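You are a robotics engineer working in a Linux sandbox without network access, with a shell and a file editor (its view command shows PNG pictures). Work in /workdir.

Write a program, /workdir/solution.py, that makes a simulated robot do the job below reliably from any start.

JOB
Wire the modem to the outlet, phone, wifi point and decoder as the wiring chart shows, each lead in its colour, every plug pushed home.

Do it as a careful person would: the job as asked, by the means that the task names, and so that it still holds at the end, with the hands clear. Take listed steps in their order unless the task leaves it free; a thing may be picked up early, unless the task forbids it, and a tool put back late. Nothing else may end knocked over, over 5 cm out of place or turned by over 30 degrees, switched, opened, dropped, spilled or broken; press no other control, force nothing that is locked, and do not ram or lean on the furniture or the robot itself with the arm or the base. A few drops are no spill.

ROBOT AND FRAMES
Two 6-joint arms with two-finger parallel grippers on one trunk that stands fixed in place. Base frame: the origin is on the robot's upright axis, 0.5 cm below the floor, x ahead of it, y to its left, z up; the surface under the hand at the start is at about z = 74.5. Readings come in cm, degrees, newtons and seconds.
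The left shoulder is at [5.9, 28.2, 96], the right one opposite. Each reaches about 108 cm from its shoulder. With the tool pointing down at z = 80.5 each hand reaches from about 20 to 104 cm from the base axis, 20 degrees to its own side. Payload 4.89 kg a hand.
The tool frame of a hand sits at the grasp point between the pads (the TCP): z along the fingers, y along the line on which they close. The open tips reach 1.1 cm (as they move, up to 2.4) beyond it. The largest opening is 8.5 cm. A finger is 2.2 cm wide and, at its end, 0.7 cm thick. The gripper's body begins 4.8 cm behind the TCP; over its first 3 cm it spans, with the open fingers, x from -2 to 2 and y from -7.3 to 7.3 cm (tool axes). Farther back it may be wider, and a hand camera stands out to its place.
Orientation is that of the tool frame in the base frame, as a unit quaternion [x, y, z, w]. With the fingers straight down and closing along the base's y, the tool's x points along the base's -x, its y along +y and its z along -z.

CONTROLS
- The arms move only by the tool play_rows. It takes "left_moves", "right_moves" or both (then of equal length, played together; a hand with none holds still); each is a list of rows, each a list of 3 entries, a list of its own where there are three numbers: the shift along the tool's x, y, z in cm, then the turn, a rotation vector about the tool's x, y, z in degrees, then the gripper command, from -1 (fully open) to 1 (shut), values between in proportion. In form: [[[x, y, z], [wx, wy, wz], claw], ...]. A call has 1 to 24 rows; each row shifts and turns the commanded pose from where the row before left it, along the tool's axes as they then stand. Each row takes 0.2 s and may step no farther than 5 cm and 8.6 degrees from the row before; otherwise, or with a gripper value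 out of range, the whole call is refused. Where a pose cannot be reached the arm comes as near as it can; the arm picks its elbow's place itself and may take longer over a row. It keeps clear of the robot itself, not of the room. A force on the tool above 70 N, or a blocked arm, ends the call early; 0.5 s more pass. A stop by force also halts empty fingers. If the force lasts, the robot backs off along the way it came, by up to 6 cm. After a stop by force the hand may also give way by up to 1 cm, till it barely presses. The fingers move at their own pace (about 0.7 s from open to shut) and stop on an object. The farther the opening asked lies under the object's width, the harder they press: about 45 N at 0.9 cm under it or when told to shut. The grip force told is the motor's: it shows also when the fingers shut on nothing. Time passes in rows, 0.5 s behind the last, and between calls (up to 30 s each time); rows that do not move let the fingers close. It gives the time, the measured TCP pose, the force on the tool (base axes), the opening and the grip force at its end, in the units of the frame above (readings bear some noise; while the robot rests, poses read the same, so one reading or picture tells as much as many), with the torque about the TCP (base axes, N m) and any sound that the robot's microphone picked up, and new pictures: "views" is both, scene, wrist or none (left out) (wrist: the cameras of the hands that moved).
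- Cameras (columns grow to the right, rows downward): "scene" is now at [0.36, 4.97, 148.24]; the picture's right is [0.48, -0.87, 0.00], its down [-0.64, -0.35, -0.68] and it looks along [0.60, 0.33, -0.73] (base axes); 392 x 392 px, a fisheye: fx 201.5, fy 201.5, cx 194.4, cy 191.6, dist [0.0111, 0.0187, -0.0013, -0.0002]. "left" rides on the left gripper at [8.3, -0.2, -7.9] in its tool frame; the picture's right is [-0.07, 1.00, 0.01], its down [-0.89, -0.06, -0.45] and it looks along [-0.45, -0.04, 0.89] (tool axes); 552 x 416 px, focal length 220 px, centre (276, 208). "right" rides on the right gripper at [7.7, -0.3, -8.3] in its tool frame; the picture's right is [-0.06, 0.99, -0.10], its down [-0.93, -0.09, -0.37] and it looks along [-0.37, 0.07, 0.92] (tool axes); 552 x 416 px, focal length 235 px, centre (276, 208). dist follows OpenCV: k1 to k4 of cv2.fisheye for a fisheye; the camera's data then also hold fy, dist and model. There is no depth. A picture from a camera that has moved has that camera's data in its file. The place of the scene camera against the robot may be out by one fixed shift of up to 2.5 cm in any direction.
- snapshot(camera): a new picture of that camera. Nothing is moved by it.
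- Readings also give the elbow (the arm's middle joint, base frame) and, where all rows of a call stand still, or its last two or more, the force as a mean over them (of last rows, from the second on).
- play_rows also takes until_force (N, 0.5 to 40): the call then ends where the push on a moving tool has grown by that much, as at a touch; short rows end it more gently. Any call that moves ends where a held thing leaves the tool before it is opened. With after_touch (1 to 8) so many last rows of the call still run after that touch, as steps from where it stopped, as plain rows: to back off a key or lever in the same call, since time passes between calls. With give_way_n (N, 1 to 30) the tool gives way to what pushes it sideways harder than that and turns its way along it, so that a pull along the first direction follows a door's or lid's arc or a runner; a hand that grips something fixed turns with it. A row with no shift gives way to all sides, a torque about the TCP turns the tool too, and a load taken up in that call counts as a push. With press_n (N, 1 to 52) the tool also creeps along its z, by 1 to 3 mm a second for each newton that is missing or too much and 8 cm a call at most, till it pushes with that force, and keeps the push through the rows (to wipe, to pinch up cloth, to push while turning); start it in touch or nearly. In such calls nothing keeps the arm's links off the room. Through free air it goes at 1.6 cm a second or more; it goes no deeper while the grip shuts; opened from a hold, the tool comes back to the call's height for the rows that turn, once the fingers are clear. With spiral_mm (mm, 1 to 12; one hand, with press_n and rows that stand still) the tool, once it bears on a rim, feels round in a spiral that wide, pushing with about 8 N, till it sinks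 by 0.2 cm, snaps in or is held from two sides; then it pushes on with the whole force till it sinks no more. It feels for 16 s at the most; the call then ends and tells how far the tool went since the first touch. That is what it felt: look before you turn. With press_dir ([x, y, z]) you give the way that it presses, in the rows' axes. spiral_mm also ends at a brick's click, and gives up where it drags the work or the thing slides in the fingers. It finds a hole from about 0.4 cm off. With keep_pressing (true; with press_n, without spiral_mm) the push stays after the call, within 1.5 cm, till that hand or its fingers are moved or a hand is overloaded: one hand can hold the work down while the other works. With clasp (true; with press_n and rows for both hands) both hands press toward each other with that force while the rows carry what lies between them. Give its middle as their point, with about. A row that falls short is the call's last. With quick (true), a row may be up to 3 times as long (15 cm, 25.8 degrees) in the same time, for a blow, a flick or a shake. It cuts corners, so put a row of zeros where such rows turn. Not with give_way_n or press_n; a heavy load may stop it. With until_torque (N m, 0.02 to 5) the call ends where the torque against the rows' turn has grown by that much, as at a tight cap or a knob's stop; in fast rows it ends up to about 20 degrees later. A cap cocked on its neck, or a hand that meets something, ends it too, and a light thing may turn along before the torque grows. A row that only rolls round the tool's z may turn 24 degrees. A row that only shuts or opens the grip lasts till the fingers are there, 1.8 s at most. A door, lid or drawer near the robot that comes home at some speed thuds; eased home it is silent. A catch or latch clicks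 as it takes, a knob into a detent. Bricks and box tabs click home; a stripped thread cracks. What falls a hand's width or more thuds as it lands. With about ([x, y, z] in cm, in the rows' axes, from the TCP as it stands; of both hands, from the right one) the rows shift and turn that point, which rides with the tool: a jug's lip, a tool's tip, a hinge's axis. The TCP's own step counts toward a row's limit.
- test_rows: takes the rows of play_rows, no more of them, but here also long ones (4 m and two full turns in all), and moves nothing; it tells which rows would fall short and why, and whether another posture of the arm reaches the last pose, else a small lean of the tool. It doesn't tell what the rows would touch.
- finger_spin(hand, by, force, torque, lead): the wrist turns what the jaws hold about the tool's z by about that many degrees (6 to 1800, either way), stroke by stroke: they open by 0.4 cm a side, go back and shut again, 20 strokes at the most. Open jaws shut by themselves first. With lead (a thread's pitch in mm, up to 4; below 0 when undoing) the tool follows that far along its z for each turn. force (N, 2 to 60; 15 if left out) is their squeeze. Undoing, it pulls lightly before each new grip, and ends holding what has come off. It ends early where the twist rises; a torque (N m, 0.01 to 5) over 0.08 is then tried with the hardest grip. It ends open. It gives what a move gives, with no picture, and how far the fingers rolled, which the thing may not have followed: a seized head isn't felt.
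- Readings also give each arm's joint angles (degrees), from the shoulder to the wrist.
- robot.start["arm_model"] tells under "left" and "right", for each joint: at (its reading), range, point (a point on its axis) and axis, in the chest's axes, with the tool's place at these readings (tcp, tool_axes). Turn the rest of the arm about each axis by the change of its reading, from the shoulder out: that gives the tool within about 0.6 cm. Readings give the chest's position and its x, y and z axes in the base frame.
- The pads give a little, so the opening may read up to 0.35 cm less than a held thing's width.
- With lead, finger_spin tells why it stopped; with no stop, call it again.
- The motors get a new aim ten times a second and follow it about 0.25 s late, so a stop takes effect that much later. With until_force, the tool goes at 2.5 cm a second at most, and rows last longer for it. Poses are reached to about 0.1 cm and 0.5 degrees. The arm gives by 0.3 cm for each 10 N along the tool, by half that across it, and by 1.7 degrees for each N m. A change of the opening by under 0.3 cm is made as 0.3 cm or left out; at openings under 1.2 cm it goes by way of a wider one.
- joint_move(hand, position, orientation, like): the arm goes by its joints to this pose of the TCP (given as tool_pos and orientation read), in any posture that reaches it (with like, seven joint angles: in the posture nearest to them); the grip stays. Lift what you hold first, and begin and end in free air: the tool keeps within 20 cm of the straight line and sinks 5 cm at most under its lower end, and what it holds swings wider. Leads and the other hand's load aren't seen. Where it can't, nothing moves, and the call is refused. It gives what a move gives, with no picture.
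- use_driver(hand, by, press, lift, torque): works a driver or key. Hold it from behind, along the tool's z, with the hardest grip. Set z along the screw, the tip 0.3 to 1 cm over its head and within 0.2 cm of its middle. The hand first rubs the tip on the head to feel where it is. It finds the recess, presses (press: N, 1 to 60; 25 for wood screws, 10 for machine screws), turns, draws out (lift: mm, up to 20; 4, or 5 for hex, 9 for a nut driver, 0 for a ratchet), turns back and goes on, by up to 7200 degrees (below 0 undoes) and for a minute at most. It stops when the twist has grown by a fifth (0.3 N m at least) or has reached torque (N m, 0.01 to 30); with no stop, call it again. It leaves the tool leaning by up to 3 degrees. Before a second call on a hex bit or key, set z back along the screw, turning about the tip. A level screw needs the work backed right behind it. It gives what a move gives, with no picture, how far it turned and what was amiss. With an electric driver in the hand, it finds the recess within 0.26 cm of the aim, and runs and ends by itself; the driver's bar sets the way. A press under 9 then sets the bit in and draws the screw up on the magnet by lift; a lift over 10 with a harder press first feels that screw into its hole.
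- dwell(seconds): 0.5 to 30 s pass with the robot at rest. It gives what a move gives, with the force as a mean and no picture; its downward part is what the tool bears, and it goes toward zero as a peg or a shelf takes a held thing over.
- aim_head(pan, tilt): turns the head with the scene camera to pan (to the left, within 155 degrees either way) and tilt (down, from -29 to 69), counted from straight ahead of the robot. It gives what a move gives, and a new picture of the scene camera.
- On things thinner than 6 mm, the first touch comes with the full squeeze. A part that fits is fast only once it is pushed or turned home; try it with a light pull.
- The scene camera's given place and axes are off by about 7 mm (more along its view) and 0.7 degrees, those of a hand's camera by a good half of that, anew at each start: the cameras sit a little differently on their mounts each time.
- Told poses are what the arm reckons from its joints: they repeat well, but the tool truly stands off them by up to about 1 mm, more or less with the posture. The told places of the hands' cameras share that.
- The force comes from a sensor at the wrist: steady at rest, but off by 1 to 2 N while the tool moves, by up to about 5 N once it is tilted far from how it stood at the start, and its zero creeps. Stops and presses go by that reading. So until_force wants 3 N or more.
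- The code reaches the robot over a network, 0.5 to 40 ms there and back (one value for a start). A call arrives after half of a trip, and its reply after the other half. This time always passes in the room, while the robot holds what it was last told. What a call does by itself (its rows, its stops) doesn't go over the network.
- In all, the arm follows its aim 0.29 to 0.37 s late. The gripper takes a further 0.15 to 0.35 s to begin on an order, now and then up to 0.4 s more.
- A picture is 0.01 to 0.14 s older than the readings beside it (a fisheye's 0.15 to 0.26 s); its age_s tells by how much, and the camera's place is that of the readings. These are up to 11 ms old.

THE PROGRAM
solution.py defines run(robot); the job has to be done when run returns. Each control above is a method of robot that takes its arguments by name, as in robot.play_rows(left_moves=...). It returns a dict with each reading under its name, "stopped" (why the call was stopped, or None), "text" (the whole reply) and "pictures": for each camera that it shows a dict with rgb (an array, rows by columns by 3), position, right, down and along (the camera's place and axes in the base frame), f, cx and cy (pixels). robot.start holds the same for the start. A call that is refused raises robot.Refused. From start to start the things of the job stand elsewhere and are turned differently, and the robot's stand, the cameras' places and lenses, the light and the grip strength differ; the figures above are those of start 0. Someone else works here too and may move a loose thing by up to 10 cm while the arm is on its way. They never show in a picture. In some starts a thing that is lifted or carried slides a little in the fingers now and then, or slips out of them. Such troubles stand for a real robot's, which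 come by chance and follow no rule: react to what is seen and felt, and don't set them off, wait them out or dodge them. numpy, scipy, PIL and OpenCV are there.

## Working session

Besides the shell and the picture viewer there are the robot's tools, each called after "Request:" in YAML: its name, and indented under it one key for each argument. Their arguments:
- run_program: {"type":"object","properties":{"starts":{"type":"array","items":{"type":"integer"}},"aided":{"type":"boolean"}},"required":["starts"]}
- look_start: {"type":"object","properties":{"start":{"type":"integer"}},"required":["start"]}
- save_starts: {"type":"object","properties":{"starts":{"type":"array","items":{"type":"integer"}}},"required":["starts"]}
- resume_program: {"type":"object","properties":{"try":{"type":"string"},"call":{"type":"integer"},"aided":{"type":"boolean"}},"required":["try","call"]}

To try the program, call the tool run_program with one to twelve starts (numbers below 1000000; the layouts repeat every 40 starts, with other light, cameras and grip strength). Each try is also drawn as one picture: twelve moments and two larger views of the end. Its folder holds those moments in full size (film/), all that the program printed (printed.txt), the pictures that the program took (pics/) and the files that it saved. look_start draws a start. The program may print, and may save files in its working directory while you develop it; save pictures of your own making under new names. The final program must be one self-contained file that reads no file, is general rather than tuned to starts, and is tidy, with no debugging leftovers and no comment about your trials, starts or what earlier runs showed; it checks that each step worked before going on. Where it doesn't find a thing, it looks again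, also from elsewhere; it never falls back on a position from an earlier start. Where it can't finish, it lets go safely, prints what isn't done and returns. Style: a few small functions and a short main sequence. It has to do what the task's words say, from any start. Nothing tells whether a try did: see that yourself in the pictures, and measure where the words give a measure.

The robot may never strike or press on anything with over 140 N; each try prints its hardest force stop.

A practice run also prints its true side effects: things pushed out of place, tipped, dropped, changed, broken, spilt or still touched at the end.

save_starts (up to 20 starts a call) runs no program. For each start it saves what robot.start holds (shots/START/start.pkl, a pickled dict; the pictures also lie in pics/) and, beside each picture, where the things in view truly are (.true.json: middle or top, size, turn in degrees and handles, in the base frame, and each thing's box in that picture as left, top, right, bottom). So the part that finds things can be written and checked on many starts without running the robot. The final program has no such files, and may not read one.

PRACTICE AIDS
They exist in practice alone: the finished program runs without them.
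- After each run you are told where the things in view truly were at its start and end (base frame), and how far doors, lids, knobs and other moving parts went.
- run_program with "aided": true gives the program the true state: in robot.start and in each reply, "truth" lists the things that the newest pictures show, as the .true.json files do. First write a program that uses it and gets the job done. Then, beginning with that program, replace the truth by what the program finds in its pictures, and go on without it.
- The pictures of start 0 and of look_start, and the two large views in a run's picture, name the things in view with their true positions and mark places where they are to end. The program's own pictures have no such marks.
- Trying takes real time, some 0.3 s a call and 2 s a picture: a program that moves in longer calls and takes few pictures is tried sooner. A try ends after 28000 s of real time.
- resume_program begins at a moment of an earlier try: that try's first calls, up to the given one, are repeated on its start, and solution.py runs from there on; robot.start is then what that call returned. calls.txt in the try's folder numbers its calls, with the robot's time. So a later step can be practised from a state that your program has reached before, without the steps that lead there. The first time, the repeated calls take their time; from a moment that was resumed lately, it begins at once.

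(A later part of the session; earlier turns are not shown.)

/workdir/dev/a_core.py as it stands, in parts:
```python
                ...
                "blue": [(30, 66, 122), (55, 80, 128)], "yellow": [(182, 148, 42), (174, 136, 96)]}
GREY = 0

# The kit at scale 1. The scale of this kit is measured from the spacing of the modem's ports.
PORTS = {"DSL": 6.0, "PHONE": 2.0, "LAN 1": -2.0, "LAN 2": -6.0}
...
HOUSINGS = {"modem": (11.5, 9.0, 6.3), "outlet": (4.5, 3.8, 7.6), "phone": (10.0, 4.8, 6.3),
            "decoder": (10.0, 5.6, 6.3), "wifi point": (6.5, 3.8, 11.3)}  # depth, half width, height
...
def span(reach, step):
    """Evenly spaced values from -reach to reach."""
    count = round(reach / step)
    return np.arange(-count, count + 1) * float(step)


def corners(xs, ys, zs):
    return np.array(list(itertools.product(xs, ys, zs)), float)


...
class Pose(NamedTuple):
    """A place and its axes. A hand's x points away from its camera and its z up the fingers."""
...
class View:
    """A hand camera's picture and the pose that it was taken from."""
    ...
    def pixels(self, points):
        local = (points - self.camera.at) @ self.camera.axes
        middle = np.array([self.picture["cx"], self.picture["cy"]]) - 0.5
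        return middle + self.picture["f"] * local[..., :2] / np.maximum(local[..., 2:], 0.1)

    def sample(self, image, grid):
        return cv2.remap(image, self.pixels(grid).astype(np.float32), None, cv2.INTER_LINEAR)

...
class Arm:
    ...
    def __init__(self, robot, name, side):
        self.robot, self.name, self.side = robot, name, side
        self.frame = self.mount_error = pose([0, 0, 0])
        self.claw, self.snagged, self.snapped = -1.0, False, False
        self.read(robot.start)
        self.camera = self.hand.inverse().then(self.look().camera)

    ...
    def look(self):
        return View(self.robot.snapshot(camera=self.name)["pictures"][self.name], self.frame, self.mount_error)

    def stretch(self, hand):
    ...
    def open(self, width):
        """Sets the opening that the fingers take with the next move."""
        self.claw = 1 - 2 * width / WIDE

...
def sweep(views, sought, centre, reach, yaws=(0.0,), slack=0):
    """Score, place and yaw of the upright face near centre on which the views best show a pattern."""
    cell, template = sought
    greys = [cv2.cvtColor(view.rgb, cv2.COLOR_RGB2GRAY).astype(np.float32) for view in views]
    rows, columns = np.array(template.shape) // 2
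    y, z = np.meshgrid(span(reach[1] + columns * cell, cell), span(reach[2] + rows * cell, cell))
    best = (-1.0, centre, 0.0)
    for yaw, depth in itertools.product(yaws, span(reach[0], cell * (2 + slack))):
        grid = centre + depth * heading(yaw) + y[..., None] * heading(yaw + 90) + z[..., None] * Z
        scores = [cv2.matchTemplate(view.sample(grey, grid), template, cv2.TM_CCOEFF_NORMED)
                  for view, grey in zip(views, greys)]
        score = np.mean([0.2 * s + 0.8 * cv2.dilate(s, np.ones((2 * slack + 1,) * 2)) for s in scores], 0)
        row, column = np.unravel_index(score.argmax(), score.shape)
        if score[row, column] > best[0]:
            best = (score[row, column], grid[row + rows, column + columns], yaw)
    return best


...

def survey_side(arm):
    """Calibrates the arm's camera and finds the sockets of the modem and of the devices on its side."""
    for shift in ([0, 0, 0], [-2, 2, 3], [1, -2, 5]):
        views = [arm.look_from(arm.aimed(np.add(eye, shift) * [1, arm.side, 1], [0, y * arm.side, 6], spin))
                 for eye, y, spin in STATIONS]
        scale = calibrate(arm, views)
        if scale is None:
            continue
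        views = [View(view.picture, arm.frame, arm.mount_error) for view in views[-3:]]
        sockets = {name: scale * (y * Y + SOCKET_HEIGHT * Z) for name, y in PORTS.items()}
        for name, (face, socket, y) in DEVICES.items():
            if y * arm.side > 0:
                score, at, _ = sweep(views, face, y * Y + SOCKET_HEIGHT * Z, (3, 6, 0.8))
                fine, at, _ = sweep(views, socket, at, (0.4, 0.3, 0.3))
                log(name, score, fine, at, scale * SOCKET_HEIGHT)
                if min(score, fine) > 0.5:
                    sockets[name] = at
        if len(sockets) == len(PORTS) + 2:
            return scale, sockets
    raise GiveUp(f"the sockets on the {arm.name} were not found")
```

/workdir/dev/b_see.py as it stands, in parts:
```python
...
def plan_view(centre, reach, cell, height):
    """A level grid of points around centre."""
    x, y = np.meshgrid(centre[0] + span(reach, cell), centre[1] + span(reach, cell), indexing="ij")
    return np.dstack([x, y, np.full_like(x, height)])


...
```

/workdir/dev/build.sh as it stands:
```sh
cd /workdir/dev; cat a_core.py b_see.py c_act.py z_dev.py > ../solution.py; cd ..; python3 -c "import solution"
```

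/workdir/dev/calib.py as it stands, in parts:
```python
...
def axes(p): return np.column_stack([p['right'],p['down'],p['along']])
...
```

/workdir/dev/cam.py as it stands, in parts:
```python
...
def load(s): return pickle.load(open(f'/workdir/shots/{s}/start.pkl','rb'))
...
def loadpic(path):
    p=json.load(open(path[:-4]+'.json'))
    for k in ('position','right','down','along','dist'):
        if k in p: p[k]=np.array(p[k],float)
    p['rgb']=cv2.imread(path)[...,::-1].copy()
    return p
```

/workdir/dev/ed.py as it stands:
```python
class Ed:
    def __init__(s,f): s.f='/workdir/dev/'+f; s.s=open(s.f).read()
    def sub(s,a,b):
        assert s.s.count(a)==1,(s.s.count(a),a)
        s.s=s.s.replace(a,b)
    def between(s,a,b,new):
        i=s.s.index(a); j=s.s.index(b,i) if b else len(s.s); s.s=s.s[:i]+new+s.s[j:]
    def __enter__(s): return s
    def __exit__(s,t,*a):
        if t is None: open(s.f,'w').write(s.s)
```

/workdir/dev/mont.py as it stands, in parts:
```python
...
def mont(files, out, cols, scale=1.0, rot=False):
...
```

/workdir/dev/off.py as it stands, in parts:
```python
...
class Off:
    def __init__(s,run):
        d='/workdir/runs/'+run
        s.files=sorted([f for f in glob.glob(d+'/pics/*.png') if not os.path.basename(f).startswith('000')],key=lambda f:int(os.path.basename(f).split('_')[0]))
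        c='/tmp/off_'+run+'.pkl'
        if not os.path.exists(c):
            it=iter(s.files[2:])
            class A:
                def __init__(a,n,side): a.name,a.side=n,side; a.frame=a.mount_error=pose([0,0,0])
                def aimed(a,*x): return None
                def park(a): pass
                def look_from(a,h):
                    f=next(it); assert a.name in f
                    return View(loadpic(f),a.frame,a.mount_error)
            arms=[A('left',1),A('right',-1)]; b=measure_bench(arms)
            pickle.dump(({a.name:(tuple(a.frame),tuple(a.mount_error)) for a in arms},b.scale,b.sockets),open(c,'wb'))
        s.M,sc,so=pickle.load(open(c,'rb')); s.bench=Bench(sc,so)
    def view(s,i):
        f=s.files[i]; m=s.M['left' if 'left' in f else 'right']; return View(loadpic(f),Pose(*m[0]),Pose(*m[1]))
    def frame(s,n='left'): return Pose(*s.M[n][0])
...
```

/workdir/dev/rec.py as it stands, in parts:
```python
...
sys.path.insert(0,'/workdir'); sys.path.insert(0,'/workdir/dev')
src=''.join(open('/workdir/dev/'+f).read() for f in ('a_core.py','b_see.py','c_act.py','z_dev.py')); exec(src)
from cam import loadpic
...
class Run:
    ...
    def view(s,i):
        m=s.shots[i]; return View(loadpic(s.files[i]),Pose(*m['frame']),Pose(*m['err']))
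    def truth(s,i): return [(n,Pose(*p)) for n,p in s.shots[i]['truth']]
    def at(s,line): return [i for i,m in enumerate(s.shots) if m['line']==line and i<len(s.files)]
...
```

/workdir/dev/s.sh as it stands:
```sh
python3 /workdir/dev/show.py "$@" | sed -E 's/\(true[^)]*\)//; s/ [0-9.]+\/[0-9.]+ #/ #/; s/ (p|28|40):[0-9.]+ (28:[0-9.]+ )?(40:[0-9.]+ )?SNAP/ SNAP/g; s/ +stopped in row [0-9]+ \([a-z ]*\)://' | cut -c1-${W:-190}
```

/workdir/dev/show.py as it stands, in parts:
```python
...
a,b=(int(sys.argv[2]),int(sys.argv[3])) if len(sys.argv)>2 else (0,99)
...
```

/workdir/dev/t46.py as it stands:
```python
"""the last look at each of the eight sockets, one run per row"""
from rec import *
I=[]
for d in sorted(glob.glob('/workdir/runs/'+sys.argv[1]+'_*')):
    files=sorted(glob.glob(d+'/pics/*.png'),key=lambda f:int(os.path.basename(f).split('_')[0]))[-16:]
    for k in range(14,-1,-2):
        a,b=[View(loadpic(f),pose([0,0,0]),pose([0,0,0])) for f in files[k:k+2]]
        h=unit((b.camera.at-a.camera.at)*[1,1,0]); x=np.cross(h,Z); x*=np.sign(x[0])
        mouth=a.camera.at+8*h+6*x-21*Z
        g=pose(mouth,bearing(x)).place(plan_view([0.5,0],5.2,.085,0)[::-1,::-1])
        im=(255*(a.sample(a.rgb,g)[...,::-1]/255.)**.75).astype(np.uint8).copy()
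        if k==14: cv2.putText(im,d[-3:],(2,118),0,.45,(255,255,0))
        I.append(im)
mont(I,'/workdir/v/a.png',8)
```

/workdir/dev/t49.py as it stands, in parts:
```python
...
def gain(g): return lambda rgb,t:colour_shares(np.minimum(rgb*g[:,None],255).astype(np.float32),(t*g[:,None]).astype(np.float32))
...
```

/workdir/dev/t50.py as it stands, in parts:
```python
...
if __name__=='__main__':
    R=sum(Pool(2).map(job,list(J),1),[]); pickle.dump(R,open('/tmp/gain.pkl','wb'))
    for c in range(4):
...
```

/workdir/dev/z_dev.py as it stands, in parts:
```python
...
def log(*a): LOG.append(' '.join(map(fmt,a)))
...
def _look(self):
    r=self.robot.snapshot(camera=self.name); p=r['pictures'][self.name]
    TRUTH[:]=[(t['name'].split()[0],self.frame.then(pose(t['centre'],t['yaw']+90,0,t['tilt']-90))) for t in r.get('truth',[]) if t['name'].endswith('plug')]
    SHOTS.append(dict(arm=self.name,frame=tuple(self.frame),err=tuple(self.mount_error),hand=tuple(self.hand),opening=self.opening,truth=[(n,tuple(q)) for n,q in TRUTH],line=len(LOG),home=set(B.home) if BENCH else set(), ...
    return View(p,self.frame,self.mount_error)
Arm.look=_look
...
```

View /workdir/v/a.png

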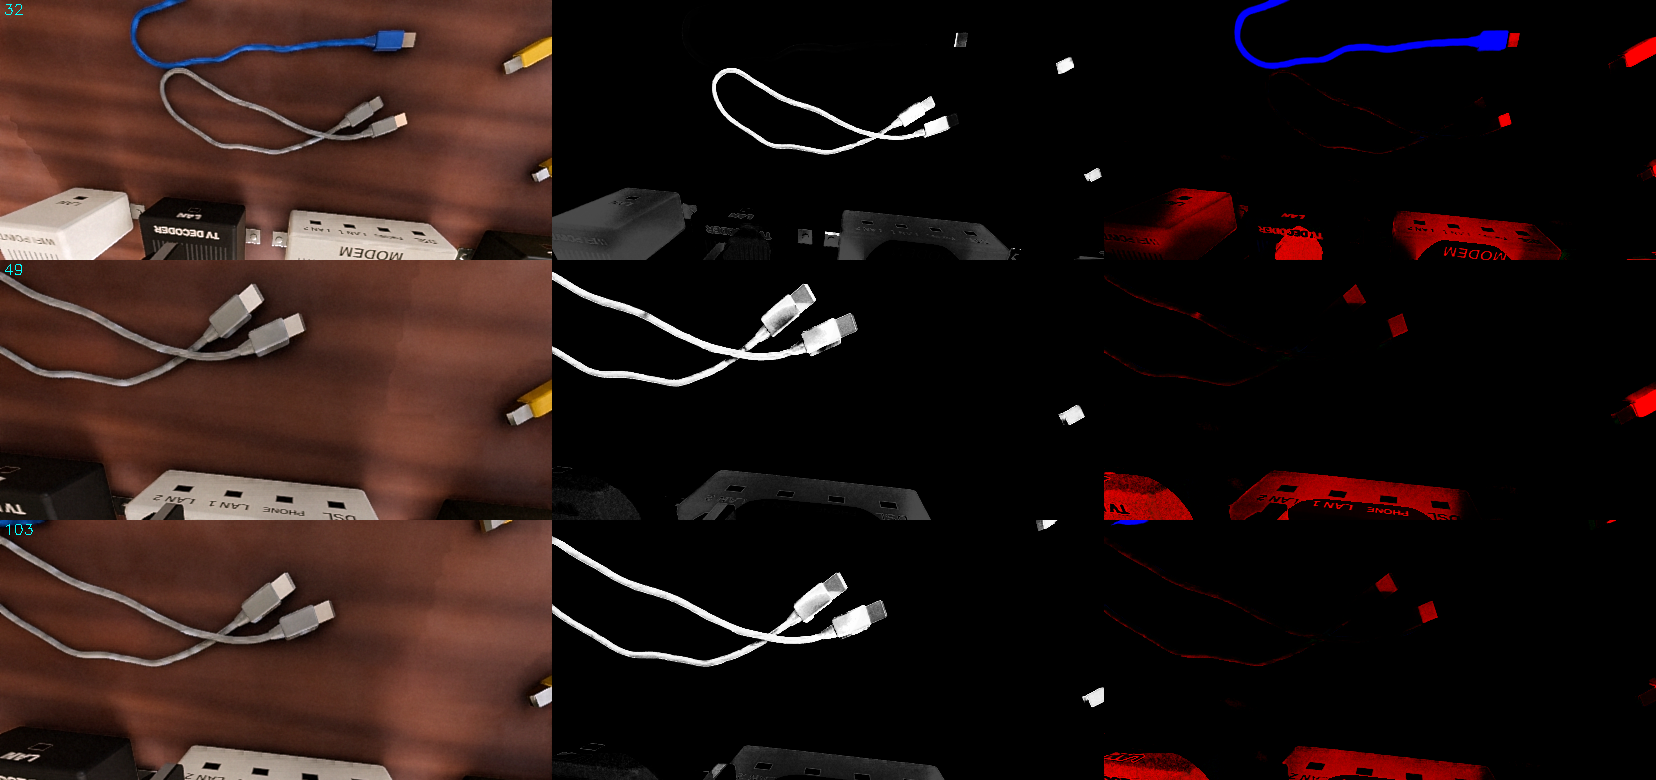

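```bash
cd /workdir/dev && cat > t51.py <<'EOF'
from off import *
R=pickle.load(open('/tmp/gain.pkl','rb')); I=[]
for name,arm,i,g,res in R:
    if '172' in name or min([s for c,s in res[1][0]],default=1)>.54: continue
    r=Run(name); v=r.view(i); T=r.truth(i)
    T=[(n,q) for n,q in T if q.at[2]<1.3 and q.at[0]<-3 and abs(q.at-v.camera.at)[:2].max()<.7*v.camera.at[2] and 30<v.pixels(q.at)[1]<230]
    for (n,q),(c,s0),(c,s) in zip(T,res[0][0],res[1][0]):
        if s<.54:
            G=plan_view(q.at,5,10/150,.67)[::-1,::-1]; im=np.minimum(v.sample(v.rgb,G)*g,255).astype(np.uint8)[...,::-1].copy()
            cv2.circle(im,tuple((75-q.axes[1::-1,0]*45).astype(int)),2,(255,0,255),-1)
            cv2.putText(im,f'{name[:3]}:{name[9:]} {n[:3]} {s0:.1f} {s:.1f}',(1,9),0,.35,(255,255,0)); I.append(im)
mont(I,'/workdir/v/a.png',10)
EOF
python3 t51.py
```

```text
(no output)
```

View /workdir/v/a.png

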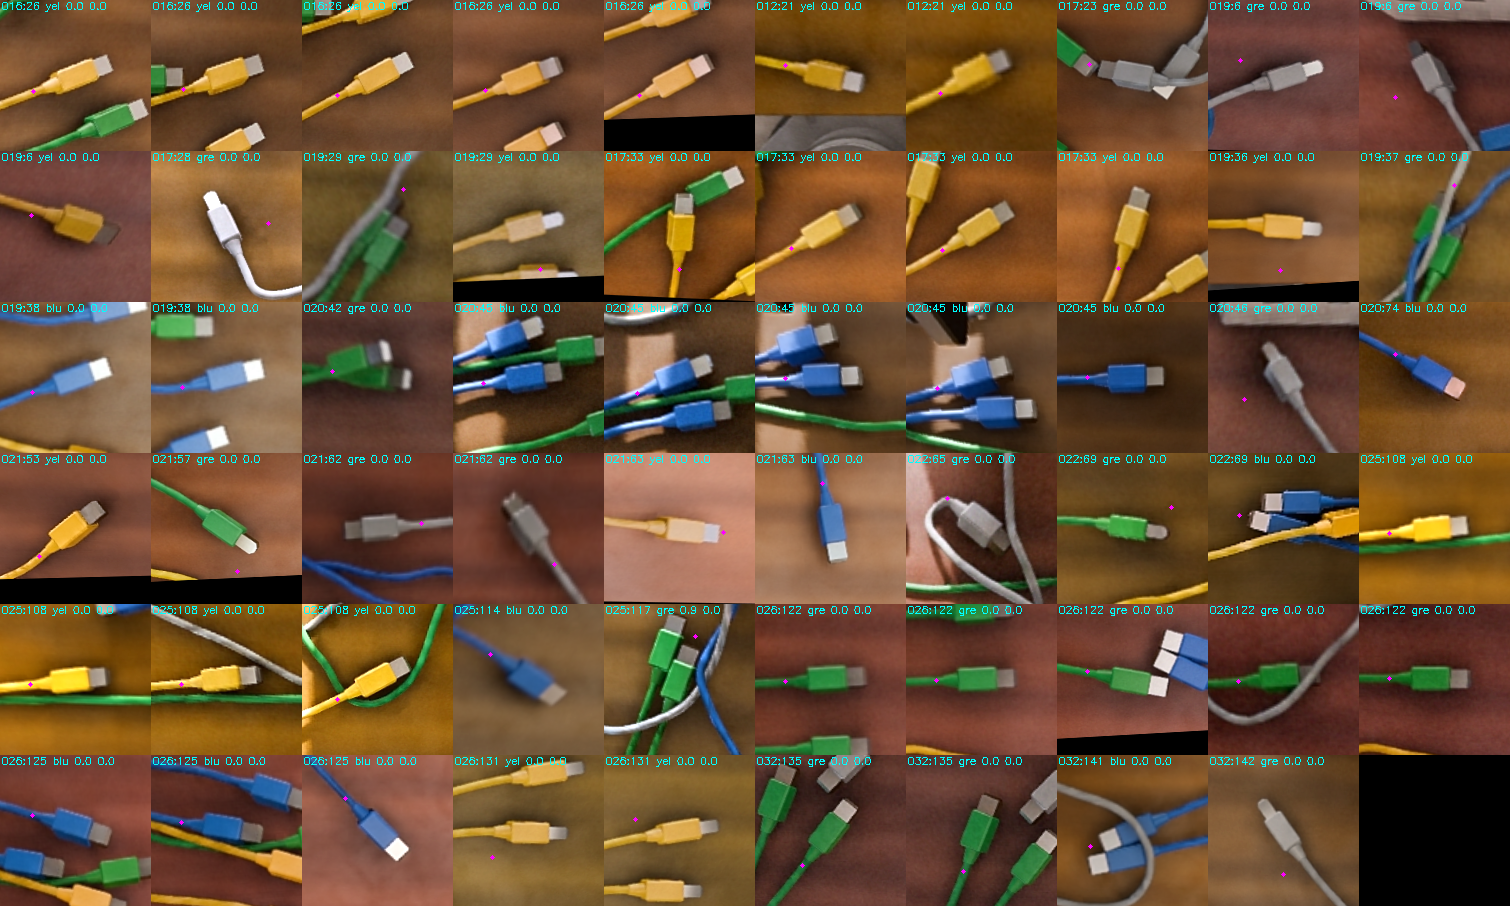

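```bash
cd /workdir/dev && python3 - <<'EOF'
from ed import Ed
with Ed('a_core.py') as e:
    e.sub('''GREY = 0
''','''GREY = 0
MODEM_WHITE = (192, 181, 172)  # the modem's top in a well exposed picture
''')
    e.sub('''        self.claw, self.snagged, self.snapped = -1.0, False, False
''','''        self.claw, self.gain, self.snagged, self.snapped = -1.0, 1.0, False, False
''')
    e.sub('''        return View(self.robot.snapshot(camera=self.name)["pictures"][self.name], self.frame, self.mount_error)
''','''        picture = self.robot.snapshot(camera=self.name)["pictures"][self.name]
        rgb = np.minimum(self.gain * picture["rgb"], 255).astype(np.uint8)
        return View({**picture, "rgb": rgb}, self.frame, self.mount_error)
''')
    e.sub('''def survey_side(arm):
''','''def camera_gain(views, scale):
    """The factors for red, green and blue that make up for a dark camera, going by the modem's white top."""
    top = scale * corners((0.3, 0.6), span(7, 1), HOUSINGS["modem"][2:])
    white = np.median([view.sample(view.rgb, top[None]) for view in views], (0, 1, 2))
    return np.clip(MODEM_WHITE / (white + 1), 1, 3)


def survey_side(arm):
''')
    e.sub('''for view in views[-3:]]
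''','''for view in views]
''')
    e.sub('''sweep(views, face, y * Y''','''sweep(views[-3:], face, y * Y''')
    e.sub('''sweep(views, socket, at, (0.4''','''sweep(views[-3:], socket, at, (0.4''')
    e.sub('''        if len(sockets) == len(PORTS) + 2:
''','''        if len(sockets) == len(PORTS) + 2:
            arm.gain = camera_gain(views[2:5], scale)
            log("gain", arm.gain)
''')
with Ed('z_dev.py') as e:
    e.sub("    return View(p,self.frame,self.mount_error)","    return View({**p,'rgb':np.minimum(self.gain*p['rgb'],255).astype(np.uint8)},self.frame,self.mount_error)")
    e.sub("SHOTS.append(dict(arm=self.name,","SHOTS.append(dict(arm=self.name,gain=self.gain,")
with Ed('rec.py') as e:
    e.sub("m=s.shots[i]; return View(loadpic(s.files[i]),","m=s.shots[i]; p=loadpic(s.files[i]); p['rgb']=np.minimum(m.get('gain',1.)*p['rgb'],255).astype(np.uint8); return View(p,")
with Ed('off.py') as e:
    e.sub("(tuple(a.frame),tuple(a.mount_error))","(tuple(a.frame),tuple(a.mount_error),a.gain)")
    e.sub("return View(loadpic(f),Pose(*m[0]),Pose(*m[1]))","p=loadpic(f); p['rgb']=np.minimum(m[2]*p['rgb'],255).astype(np.uint8); return View(p,Pose(*m[0]),Pose(*m[1]))")
EOF
rm -f /tmp/off_*; grep -n "def survey_side" -B8 -A26 a_core.py; python3 -c "
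from off import *
for n in ('034_start172','034_start168','033_start150'): print(n,[m[2] for m in Off(n).M.values()])"; python3 t46.py 034
```

```text
325-
326-def camera_gain(views, scale):
327-    """The factors for red, green and blue that make up for a dark camera, going by the modem's white top."""
328-    top = scale * corners((0.3, 0.6), span(7, 1), HOUSINGS["modem"][2:])
329-    white = np.median([view.sample(view.rgb, top[None]) for view in views], (0, 1, 2))
330-    return np.clip(MODEM_WHITE / (white + 1), 1, 3)
331-
332-
333:def survey_side(arm):
334-    """Calibrates the arm's camera and finds the sockets of the modem and of the devices on its side."""
335-    for shift in ([0, 0, 0], [-2, 2, 3], [1, -2, 5]):
336-        views = [arm.look_from(arm.aimed(np.add(eye, shift) * [1, arm.side, 1], [0, y * arm.side, 6], spin))
337-                 for eye, y, spin in STATIONS]
338-        scale = calibrate(arm, views)
339-        if scale is None:
340-            continue
341-        views = [View(view.picture, arm.frame, arm.mount_error) for view in views]
342-        sockets = {name: scale * (y * Y + SOCKET_HEIGHT * Z) for name, y in PORTS.items()}
343-        for name, (face, socket, y) in DEVICES.items():
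344-            if y * arm.side > 0:
345-                score, at, _ = sweep(views[-3:], face, y * Y + SOCKET_HEIGHT * Z, (3, 6, 0.8))
346-                fine, at, _ = sweep(views[-3:], socket, at, (0.4, 0.3, 0.3))
347-                log(name, score, fine, at, scale * SOCKET_HEIGHT)
348-                if min(score, fine) > 0.5:
349-                    sockets[name] = at
350-        if len(sockets) == len(PORTS) + 2:
351-            arm.gain = camera_gain(views[2:5], scale)
352-            log("gain", arm.gain)
353-            return scale, sockets
354-    raise GiveUp(f"the sockets on the {arm.name} were not found")
034_start172 [array([1.96, 1.79, 1.87]), array([1.05, 1.05, 1.02])]
034_start168 [array([1., 1., 1.]), array([1., 1., 1.])]
033_start150 [array([1.  , 1.01, 1.01]), array([1.  , 1.04, 1.  ])]
```

View /workdir/v/a.png

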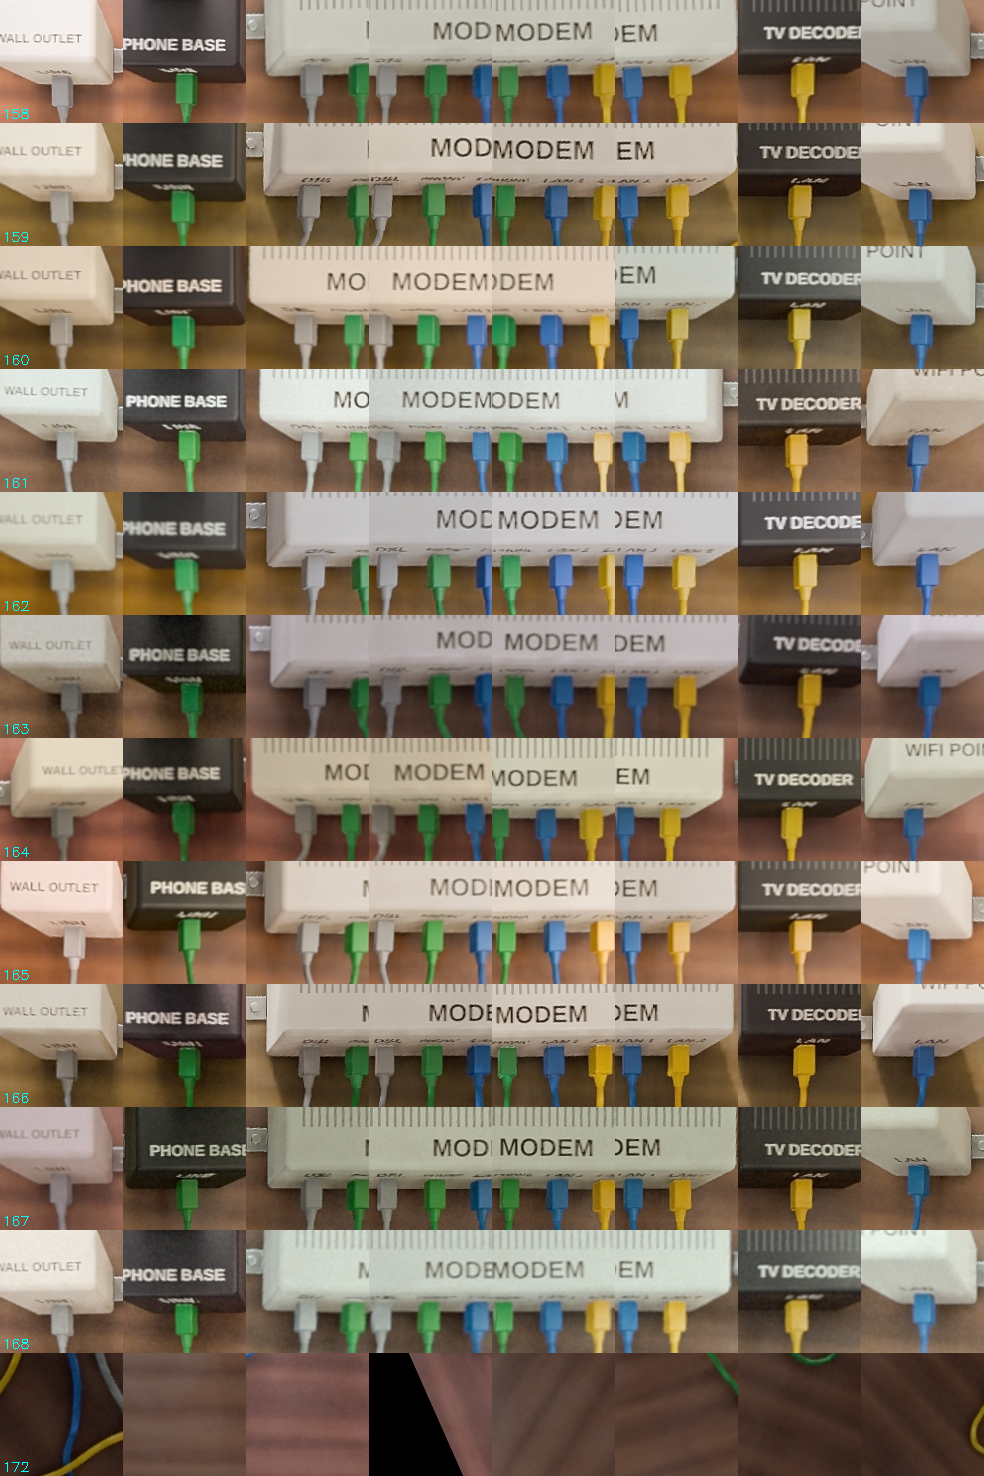

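```bash
cd /workdir && sh dev/build.sh && df -h /workdir | tail -1 && du -sh runs
```

```text
/dev/vda        252G   11G   71G  13% /
8.6G	runs
```

Request:
run_program:
  starts: [172]
  aided: true

```text
start 172: the program ran to its end; ended at 953 s after 399 calls; force stops 0; side effects: none; picture: runs/035_start172/film.png
truly, at the start (base frame, cm): grey lead middle [80.7, -9.9, 75.2]; grey plug middle [74.2, 4.1, 75.5], turned 45.0 degrees; grey plug middle [75.3, -1.0, 75.4], turned 74.0 degrees; green lead middle [49.6, 40.4, 75.0]; green plug middle [56.1, 26.5, 75.4], turned -147.0 degrees; green plug middle [57.8, 29.6, 75.4], turned -163.0 degrees; blue lead middle [66.8, -0.3, 75.0]; blue plug middle [57.9, 11.4, 75.4], turned 22.0 degrees; blue plug middle [65.8, 15.2, 75.4], turned 12.0 degrees; yellow lead middle [59.0, 43.9, 75.0]; yellow plug middle [64.2, 28.9, 75.4], turned -137.0 degrees; yellow plug middle [73.4, 38.0, 75.4], turned -130.0 degrees
truly, at the end (base frame, cm): grey lead middle [70.6, 38.6, 76.5]; grey plug middle [83.0, 25.3, 78.3], turned -85.0 degrees; grey plug middle [79.3, 54.3, 78.3], turned -82.0 degrees; green lead middle [68.7, 29.1, 76.4]; green plug middle [83.6, 21.1, 78.3], turned -83.0 degrees; green plug middle [81.1, 40.4, 78.3], turned -82.0 degrees; blue lead middle [75.1, -1.5, 76.4]; blue plug middle [84.1, 17.0, 78.3], turned -82.0 degrees; blue plug middle [88.5, -17.1, 78.3], turned -84.0 degrees; yellow lead middle [71.6, 4.1, 76.4]; yellow plug middle [84.7, 12.9, 78.3], turned -83.0 degrees
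All eight plugs are home.
truly - tries 13
```

Request:
save_starts:
  starts: [1000,1001,1002,1003,1004,1005,1006,1007,1008,1009,1010,1011,1012,1013,1014,1015,1016,1017,1018,1019]

```text
shots/1000: start.pkl, pics/000_scene.true.json, pics/000_right.true.json, pics/000_left.true.json
shots/1001: start.pkl, pics/000_scene.true.json, pics/000_right.true.json, pics/000_left.true.json
shots/1002: start.pkl, pics/000_scene.true.json, pics/000_right.true.json, pics/000_left.true.json
shots/1003: start.pkl, pics/000_scene.true.json, pics/000_right.true.json, pics/000_left.true.json
shots/1004: start.pkl, pics/000_scene.true.json, pics/000_right.true.json, pics/000_left.true.json
shots/1005: start.pkl, pics/000_scene.true.json, pics/000_right.true.json, pics/000_left.true.json
shots/1006: start.pkl, pics/000_scene.true.json, pics/000_right.true.json, pics/000_left.true.json
shots/1007: start.pkl, pics/000_scene.true.json, pics/000_right.true.json, pics/000_left.true.json
shots/1008: start.pkl, pics/000_scene.true.json, pics/000_right.true.json, pics/000_left.true.json
shots/1009: start.pkl, pics/000_scene.true.json, pics/000_right.true.json, pics/000_left.true.json
shots/1010: start.pkl, pics/000_scene.true.json, pics/000_right.true.json, pics/000_left.true.json
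shots/1011: start.pkl, pics/000_scene.true.json, pics/000_right.true.json, pics/000_left.true.json
shots/1012: start.pkl, pics/000_scene.true.json, pics/000_right.true.json, pics/000_left.true.json
shots/1013: start.pkl, pics/000_scene.true.json, pics/000_right.true.json, pics/000_left.true.json
shots/1014: start.pkl, pics/000_scene.true.json, pics/000_right.true.json, pics/000_left.true.json
shots/1015: start.pkl, pics/000_scene.true.json, pics/000_right.true.json, pics/000_left.true.json
shots/1016: start.pkl, pics/000_scene.true.json, pics/000_right.true.json, pics/000_left.true.json
shots/1017: start.pkl, pics/000_scene.true.json, pics/000_right.true.json, pics/000_left.true.json
shots/1018: start.pkl, pics/000_scene.true.json, pics/000_right.true.json, pics/000_left.true.json
shots/1019: start.pkl, pics/000_scene.true.json, pics/000_right.true.json, pics/000_left.true.json
```

Request:
save_starts:
  starts: [1020,1021,1022,1023,1024,1025,1026,1027,1028,1029,1030,1031,1032,1033,1034,1035,1036,1037,1038,1039]

```text
shots/1020: start.pkl, pics/000_scene.true.json, pics/000_right.true.json, pics/000_left.true.json
shots/1021: start.pkl, pics/000_scene.true.json, pics/000_right.true.json, pics/000_left.true.json
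shots/1022: start.pkl, pics/000_scene.true.json, pics/000_right.true.json, pics/000_left.true.json
shots/1023: start.pkl, pics/000_scene.true.json, pics/000_right.true.json, pics/000_left.true.json
shots/1024: start.pkl, pics/000_scene.true.json, pics/000_right.true.json, pics/000_left.true.json
shots/1025: start.pkl, pics/000_scene.true.json, pics/000_right.true.json, pics/000_left.true.json
shots/1026: start.pkl, pics/000_scene.true.json, pics/000_right.true.json, pics/000_left.true.json
shots/1027: start.pkl, pics/000_scene.true.json, pics/000_right.true.json, pics/000_left.true.json
shots/1028: start.pkl, pics/000_scene.true.json, pics/000_right.true.json, pics/000_left.true.json
shots/1029: start.pkl, pics/000_scene.true.json, pics/000_right.true.json, pics/000_left.true.json
shots/1030: start.pkl, pics/000_scene.true.json, pics/000_right.true.json, pics/000_left.true.json
shots/1031: start.pkl, pics/000_scene.true.json, pics/000_right.true.json, pics/000_left.true.json
shots/1032: start.pkl, pics/000_scene.true.json, pics/000_right.true.json, pics/000_left.true.json
shots/1033: start.pkl, pics/000_scene.true.json, pics/000_right.true.json, pics/000_left.true.json
shots/1034: start.pkl, pics/000_scene.true.json, pics/000_right.true.json, pics/000_left.true.json
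shots/1035: start.pkl, pics/000_scene.true.json, pics/000_right.true.json, pics/000_left.true.json
shots/1036: start.pkl, pics/000_scene.true.json, pics/000_right.true.json, pics/000_left.true.json
shots/1037: start.pkl, pics/000_scene.true.json, pics/000_right.true.json, pics/000_left.true.json
shots/1038: start.pkl, pics/000_scene.true.json, pics/000_right.true.json, pics/000_left.true.json
shots/1039: start.pkl, pics/000_scene.true.json, pics/000_right.true.json, pics/000_left.true.json
```

Request:
save_starts:
  starts: [1040,1041,1042,1043,1044,1045,1046,1047,1048,1049,1050,1051,1052,1053,1054,1055,1056,1057,1058,1059]

```text
shots/1040: start.pkl, pics/000_scene.true.json, pics/000_right.true.json, pics/000_left.true.json
shots/1041: start.pkl, pics/000_scene.true.json, pics/000_right.true.json, pics/000_left.true.json
shots/1042: start.pkl, pics/000_scene.true.json, pics/000_right.true.json, pics/000_left.true.json
shots/1043: start.pkl, pics/000_scene.true.json, pics/000_right.true.json, pics/000_left.true.json
shots/1044: start.pkl, pics/000_scene.true.json, pics/000_right.true.json, pics/000_left.true.json
shots/1045: start.pkl, pics/000_scene.true.json, pics/000_right.true.json, pics/000_left.true.json
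shots/1046: start.pkl, pics/000_scene.true.json, pics/000_right.true.json, pics/000_left.true.json
shots/1047: start.pkl, pics/000_scene.true.json, pics/000_right.true.json, pics/000_left.true.json
shots/1048: start.pkl, pics/000_scene.true.json, pics/000_right.true.json, pics/000_left.true.json
shots/1049: start.pkl, pics/000_scene.true.json, pics/000_right.true.json, pics/000_left.true.json
shots/1050: start.pkl, pics/000_scene.true.json, pics/000_right.true.json, pics/000_left.true.json
shots/1051: start.pkl, pics/000_scene.true.json, pics/000_right.true.json, pics/000_left.true.json
shots/1052: start.pkl, pics/000_scene.true.json, pics/000_right.true.json, pics/000_left.true.json
shots/1053: start.pkl, pics/000_scene.true.json, pics/000_right.true.json, pics/000_left.true.json
shots/1054: start.pkl, pics/000_scene.true.json, pics/000_right.true.json, pics/000_left.true.json
shots/1055: start.pkl, pics/000_scene.true.json, pics/000_right.true.json, pics/000_left.true.json
shots/1056: start.pkl, pics/000_scene.true.json, pics/000_right.true.json, pics/000_left.true.json
shots/1057: start.pkl, pics/000_scene.true.json, pics/000_right.true.json, pics/000_left.true.json
shots/1058: start.pkl, pics/000_scene.true.json, pics/000_right.true.json, pics/000_left.true.json
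shots/1059: start.pkl, pics/000_scene.true.json, pics/000_right.true.json, pics/000_left.true.json
```

Request:
save_starts:
  starts: [1060,1061,1062,1063,1064,1065,1066,1067,1068,1069,1070,1071,1072,1073,1074,1075,1076,1077,1078,1079]

```text
shots/1060: start.pkl, pics/000_scene.true.json, pics/000_right.true.json, pics/000_left.true.json
shots/1061: start.pkl, pics/000_scene.true.json, pics/000_right.true.json, pics/000_left.true.json
shots/1062: start.pkl, pics/000_scene.true.json, pics/000_right.true.json, pics/000_left.true.json
shots/1063: start.pkl, pics/000_scene.true.json, pics/000_right.true.json, pics/000_left.true.json
shots/1064: start.pkl, pics/000_scene.true.json, pics/000_right.true.json, pics/000_left.true.json
shots/1065: start.pkl, pics/000_scene.true.json, pics/000_right.true.json, pics/000_left.true.json
shots/1066: start.pkl, pics/000_scene.true.json, pics/000_right.true.json, pics/000_left.true.json
shots/1067: start.pkl, pics/000_scene.true.json, pics/000_right.true.json, pics/000_left.true.json
shots/1068: start.pkl, pics/000_scene.true.json, pics/000_right.true.json, pics/000_left.true.json
shots/1069: start.pkl, pics/000_scene.true.json, pics/000_right.true.json, pics/000_left.true.json
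shots/1070: start.pkl, pics/000_scene.true.json, pics/000_right.true.json, pics/000_left.true.json
shots/1071: start.pkl, pics/000_scene.true.json, pics/000_right.true.json, pics/000_left.true.json
shots/1072: start.pkl, pics/000_scene.true.json, pics/000_right.true.json, pics/000_left.true.json
shots/1073: start.pkl, pics/000_scene.true.json, pics/000_right.true.json, pics/000_left.true.json
shots/1074: start.pkl, pics/000_scene.true.json, pics/000_right.true.json, pics/000_left.true.json
shots/1075: start.pkl, pics/000_scene.true.json, pics/000_right.true.json, pics/000_left.true.json
shots/1076: start.pkl, pics/000_scene.true.json, pics/000_right.true.json, pics/000_left.true.json
shots/1077: start.pkl, pics/000_scene.true.json, pics/000_right.true.json, pics/000_left.true.json
shots/1078: start.pkl, pics/000_scene.true.json, pics/000_right.true.json, pics/000_left.true.json
shots/1079: start.pkl, pics/000_scene.true.json, pics/000_right.true.json, pics/000_left.true.json
```

Request:
save_starts:
  starts: [1080,1081,1082,1083,1084,1085,1086,1087,1088,1089,1090,1091,1092,1093,1094,1095,1096,1097,1098,1099]

```text
shots/1080: start.pkl, pics/000_scene.true.json, pics/000_right.true.json, pics/000_left.true.json
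shots/1081: start.pkl, pics/000_scene.true.json, pics/000_right.true.json, pics/000_left.true.json
shots/1082: start.pkl, pics/000_scene.true.json, pics/000_right.true.json, pics/000_left.true.json
shots/1083: start.pkl, pics/000_scene.true.json, pics/000_right.true.json, pics/000_left.true.json
shots/1084: start.pkl, pics/000_scene.true.json, pics/000_right.true.json, pics/000_left.true.json
shots/1085: start.pkl, pics/000_scene.true.json, pics/000_right.true.json, pics/000_left.true.json
shots/1086: start.pkl, pics/000_scene.true.json, pics/000_right.true.json, pics/000_left.true.json
shots/1087: start.pkl, pics/000_scene.true.json, pics/000_right.true.json, pics/000_left.true.json
shots/1088: start.pkl, pics/000_scene.true.json, pics/000_right.true.json, pics/000_left.true.json
shots/1089: start.pkl, pics/000_scene.true.json, pics/000_right.true.json, pics/000_left.true.json
shots/1090: start.pkl, pics/000_scene.true.json, pics/000_right.true.json, pics/000_left.true.json
shots/1091: start.pkl, pics/000_scene.true.json, pics/000_right.true.json, pics/000_left.true.json
shots/1092: start.pkl, pics/000_scene.true.json, pics/000_right.true.json, pics/000_left.true.json
shots/1093: start.pkl, pics/000_scene.true.json, pics/000_right.true.json, pics/000_left.true.json
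shots/1094: start.pkl, pics/000_scene.true.json, pics/000_right.true.json, pics/000_left.true.json
shots/1095: start.pkl, pics/000_scene.true.json, pics/000_right.true.json, pics/000_left.true.json
shots/1096: start.pkl, pics/000_scene.true.json, pics/000_right.true.json, pics/000_left.true.json
shots/1097: start.pkl, pics/000_scene.true.json, pics/000_right.true.json, pics/000_left.true.json
shots/1098: start.pkl, pics/000_scene.true.json, pics/000_right.true.json, pics/000_left.true.json
shots/1099: start.pkl, pics/000_scene.true.json, pics/000_right.true.json, pics/000_left.true.json
```

Request:
save_starts:
  starts: [1100,1101,1102,1103,1104,1105,1106,1107,1108,1109,1110,1111,1112,1113,1114,1115,1116,1117,1118,1119]

```text
shots/1100: start.pkl, pics/000_scene.true.json, pics/000_right.true.json, pics/000_left.true.json
shots/1101: start.pkl, pics/000_scene.true.json, pics/000_right.true.json, pics/000_left.true.json
shots/1102: start.pkl, pics/000_scene.true.json, pics/000_right.true.json, pics/000_left.true.json
shots/1103: start.pkl, pics/000_scene.true.json, pics/000_right.true.json, pics/000_left.true.json
shots/1104: start.pkl, pics/000_scene.true.json, pics/000_right.true.json, pics/000_left.true.json
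shots/1105: start.pkl, pics/000_scene.true.json, pics/000_right.true.json, pics/000_left.true.json
shots/1106: start.pkl, pics/000_scene.true.json, pics/000_right.true.json, pics/000_left.true.json
shots/1107: start.pkl, pics/000_scene.true.json, pics/000_right.true.json, pics/000_left.true.json
shots/1108: start.pkl, pics/000_scene.true.json, pics/000_right.true.json, pics/000_left.true.json
shots/1109: start.pkl, pics/000_scene.true.json, pics/000_right.true.json, pics/000_left.true.json
shots/1110: start.pkl, pics/000_scene.true.json, pics/000_right.true.json, pics/000_left.true.json
shots/1111: start.pkl, pics/000_scene.true.json, pics/000_right.true.json, pics/000_left.true.json
shots/1112: start.pkl, pics/000_scene.true.json, pics/000_right.true.json, pics/000_left.true.json
shots/1113: start.pkl, pics/000_scene.true.json, pics/000_right.true.json, pics/000_left.true.json
shots/1114: start.pkl, pics/000_scene.true.json, pics/000_right.true.json, pics/000_left.true.json
shots/1115: start.pkl, pics/000_scene.true.json, pics/000_right.true.json, pics/000_left.true.json
shots/1116: start.pkl, pics/000_scene.true.json, pics/000_right.true.json, pics/000_left.true.json
shots/1117: start.pkl, pics/000_scene.true.json, pics/000_right.true.json, pics/000_left.true.json
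shots/1118: start.pkl, pics/000_scene.true.json, pics/000_right.true.json, pics/000_left.true.json
shots/1119: start.pkl, pics/000_scene.true.json, pics/000_right.true.json, pics/000_left.true.json
```

```bash
cd /workdir && sh dev/s.sh 035_start172; cd dev; cat > t52.py <<'EOF'
from rec import *
S={}
for s in range(1000,1120):
    for c in('left','right'):
        im=cv2.imread(f'/workdir/shots/{s}/pics/000_{c}.png'); t=im[:230].astype(np.float32); m=np.median(t,(0,1)); g=t.mean(-1)
        gr=np.hypot(*np.gradient(cv2.GaussianBlur(g,None,.7))); gb=np.hypot(*np.gradient(cv2.GaussianBlur(g,None,2)))
        S[s,c]=dict(im=im,lum=m.mean(),rb=m[2]/m[0],rg=m[2]/m[1],hi=np.percentile(g,90)/m.mean(),sharp=np.percentile(gr,99.5)/np.percentile(gb,99.5),noise=np.median(abs(g-cv2.GaussianBlur(g,None,1)))/m.mean())
I=[]
for k,sg,n in(('lum',1,5),('lum',-1,5),('rb',1,2),('rb',-1,3),('rg',1,2),('hi',-1,3),('sharp',1,2),('noise',-1,2)):
    for key in sorted(S,key=lambda a:sg*S[a][k])[:n]:
        im=cv2.resize(S[key]['im'],None,fx=.45,fy=.45,interpolation=cv2.INTER_AREA); cv2.putText(im,f'{key[0]}{key[1][0]} {k} {S[key][k]:.2f}',(2,180),0,.45,(255,255,0)); I.append(im)
mont(I,'/workdir/v/a.png',6)
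EOF
python3 t52.py
```

```text
0 s6 outlet r 0.99@-12.2,-18.8,0.7/156 cov0.08 body #0 op1.49 shift -14.9,0.5,2.7/122,0,15
1 s1 DSL l 1.08@-14.7,4.6,0.7/121 body #1 op1.51 p:0.51 s:0.86 SNAP
2 s1 outlet l 1.24@-9.6,15.6,0.7/93 body #2 op1.51 SNAP
3 s3 phone l 1.27@-25.6,13.8,0.7/-80 body #3 op1.49 SNAP
4 s1 PHONE l 1.27@-27.2,7.1,0.7/-94 body #4 op1.49 SNAP
5 s1 aside l cord #5 op0.36
6 s3 wifi point l 1.12@-19.8,7.9,0.7/97 cov1.33 cord #6 op0.67 shift -21.9,-16.1,2.6/-106,0,5
7 s9 wifi point r 1.28@-16.0,-17.6,0.7/-33 body #7 op1.49 SNAP
8 s6 LAN 1 l 0.79@-31.0,-1.7,0.7/112 cov3.22 cord #8 op0.43 shift -10.5,-11.1,2.6/91,0,5
9 s1 LAN 1 l 1.30@-10.4,-5.0,0.7/73 body #9 op1.49 SNAP
10 s2 LAN 2 l 1.23@-35.7,-17.9,0.7/-102 cord #10 op0.72 shift -28.8,-14.6,2.6/-69,0,5
11 s1 LAN 2 l 1.31@-27.6,-18.0,0.7/-75 body #11 op1.49 SNAP
12 s4 decoder r 1.35@-38.2,-19.7,0.7/-109 body #12 op1.49 SNAP
```

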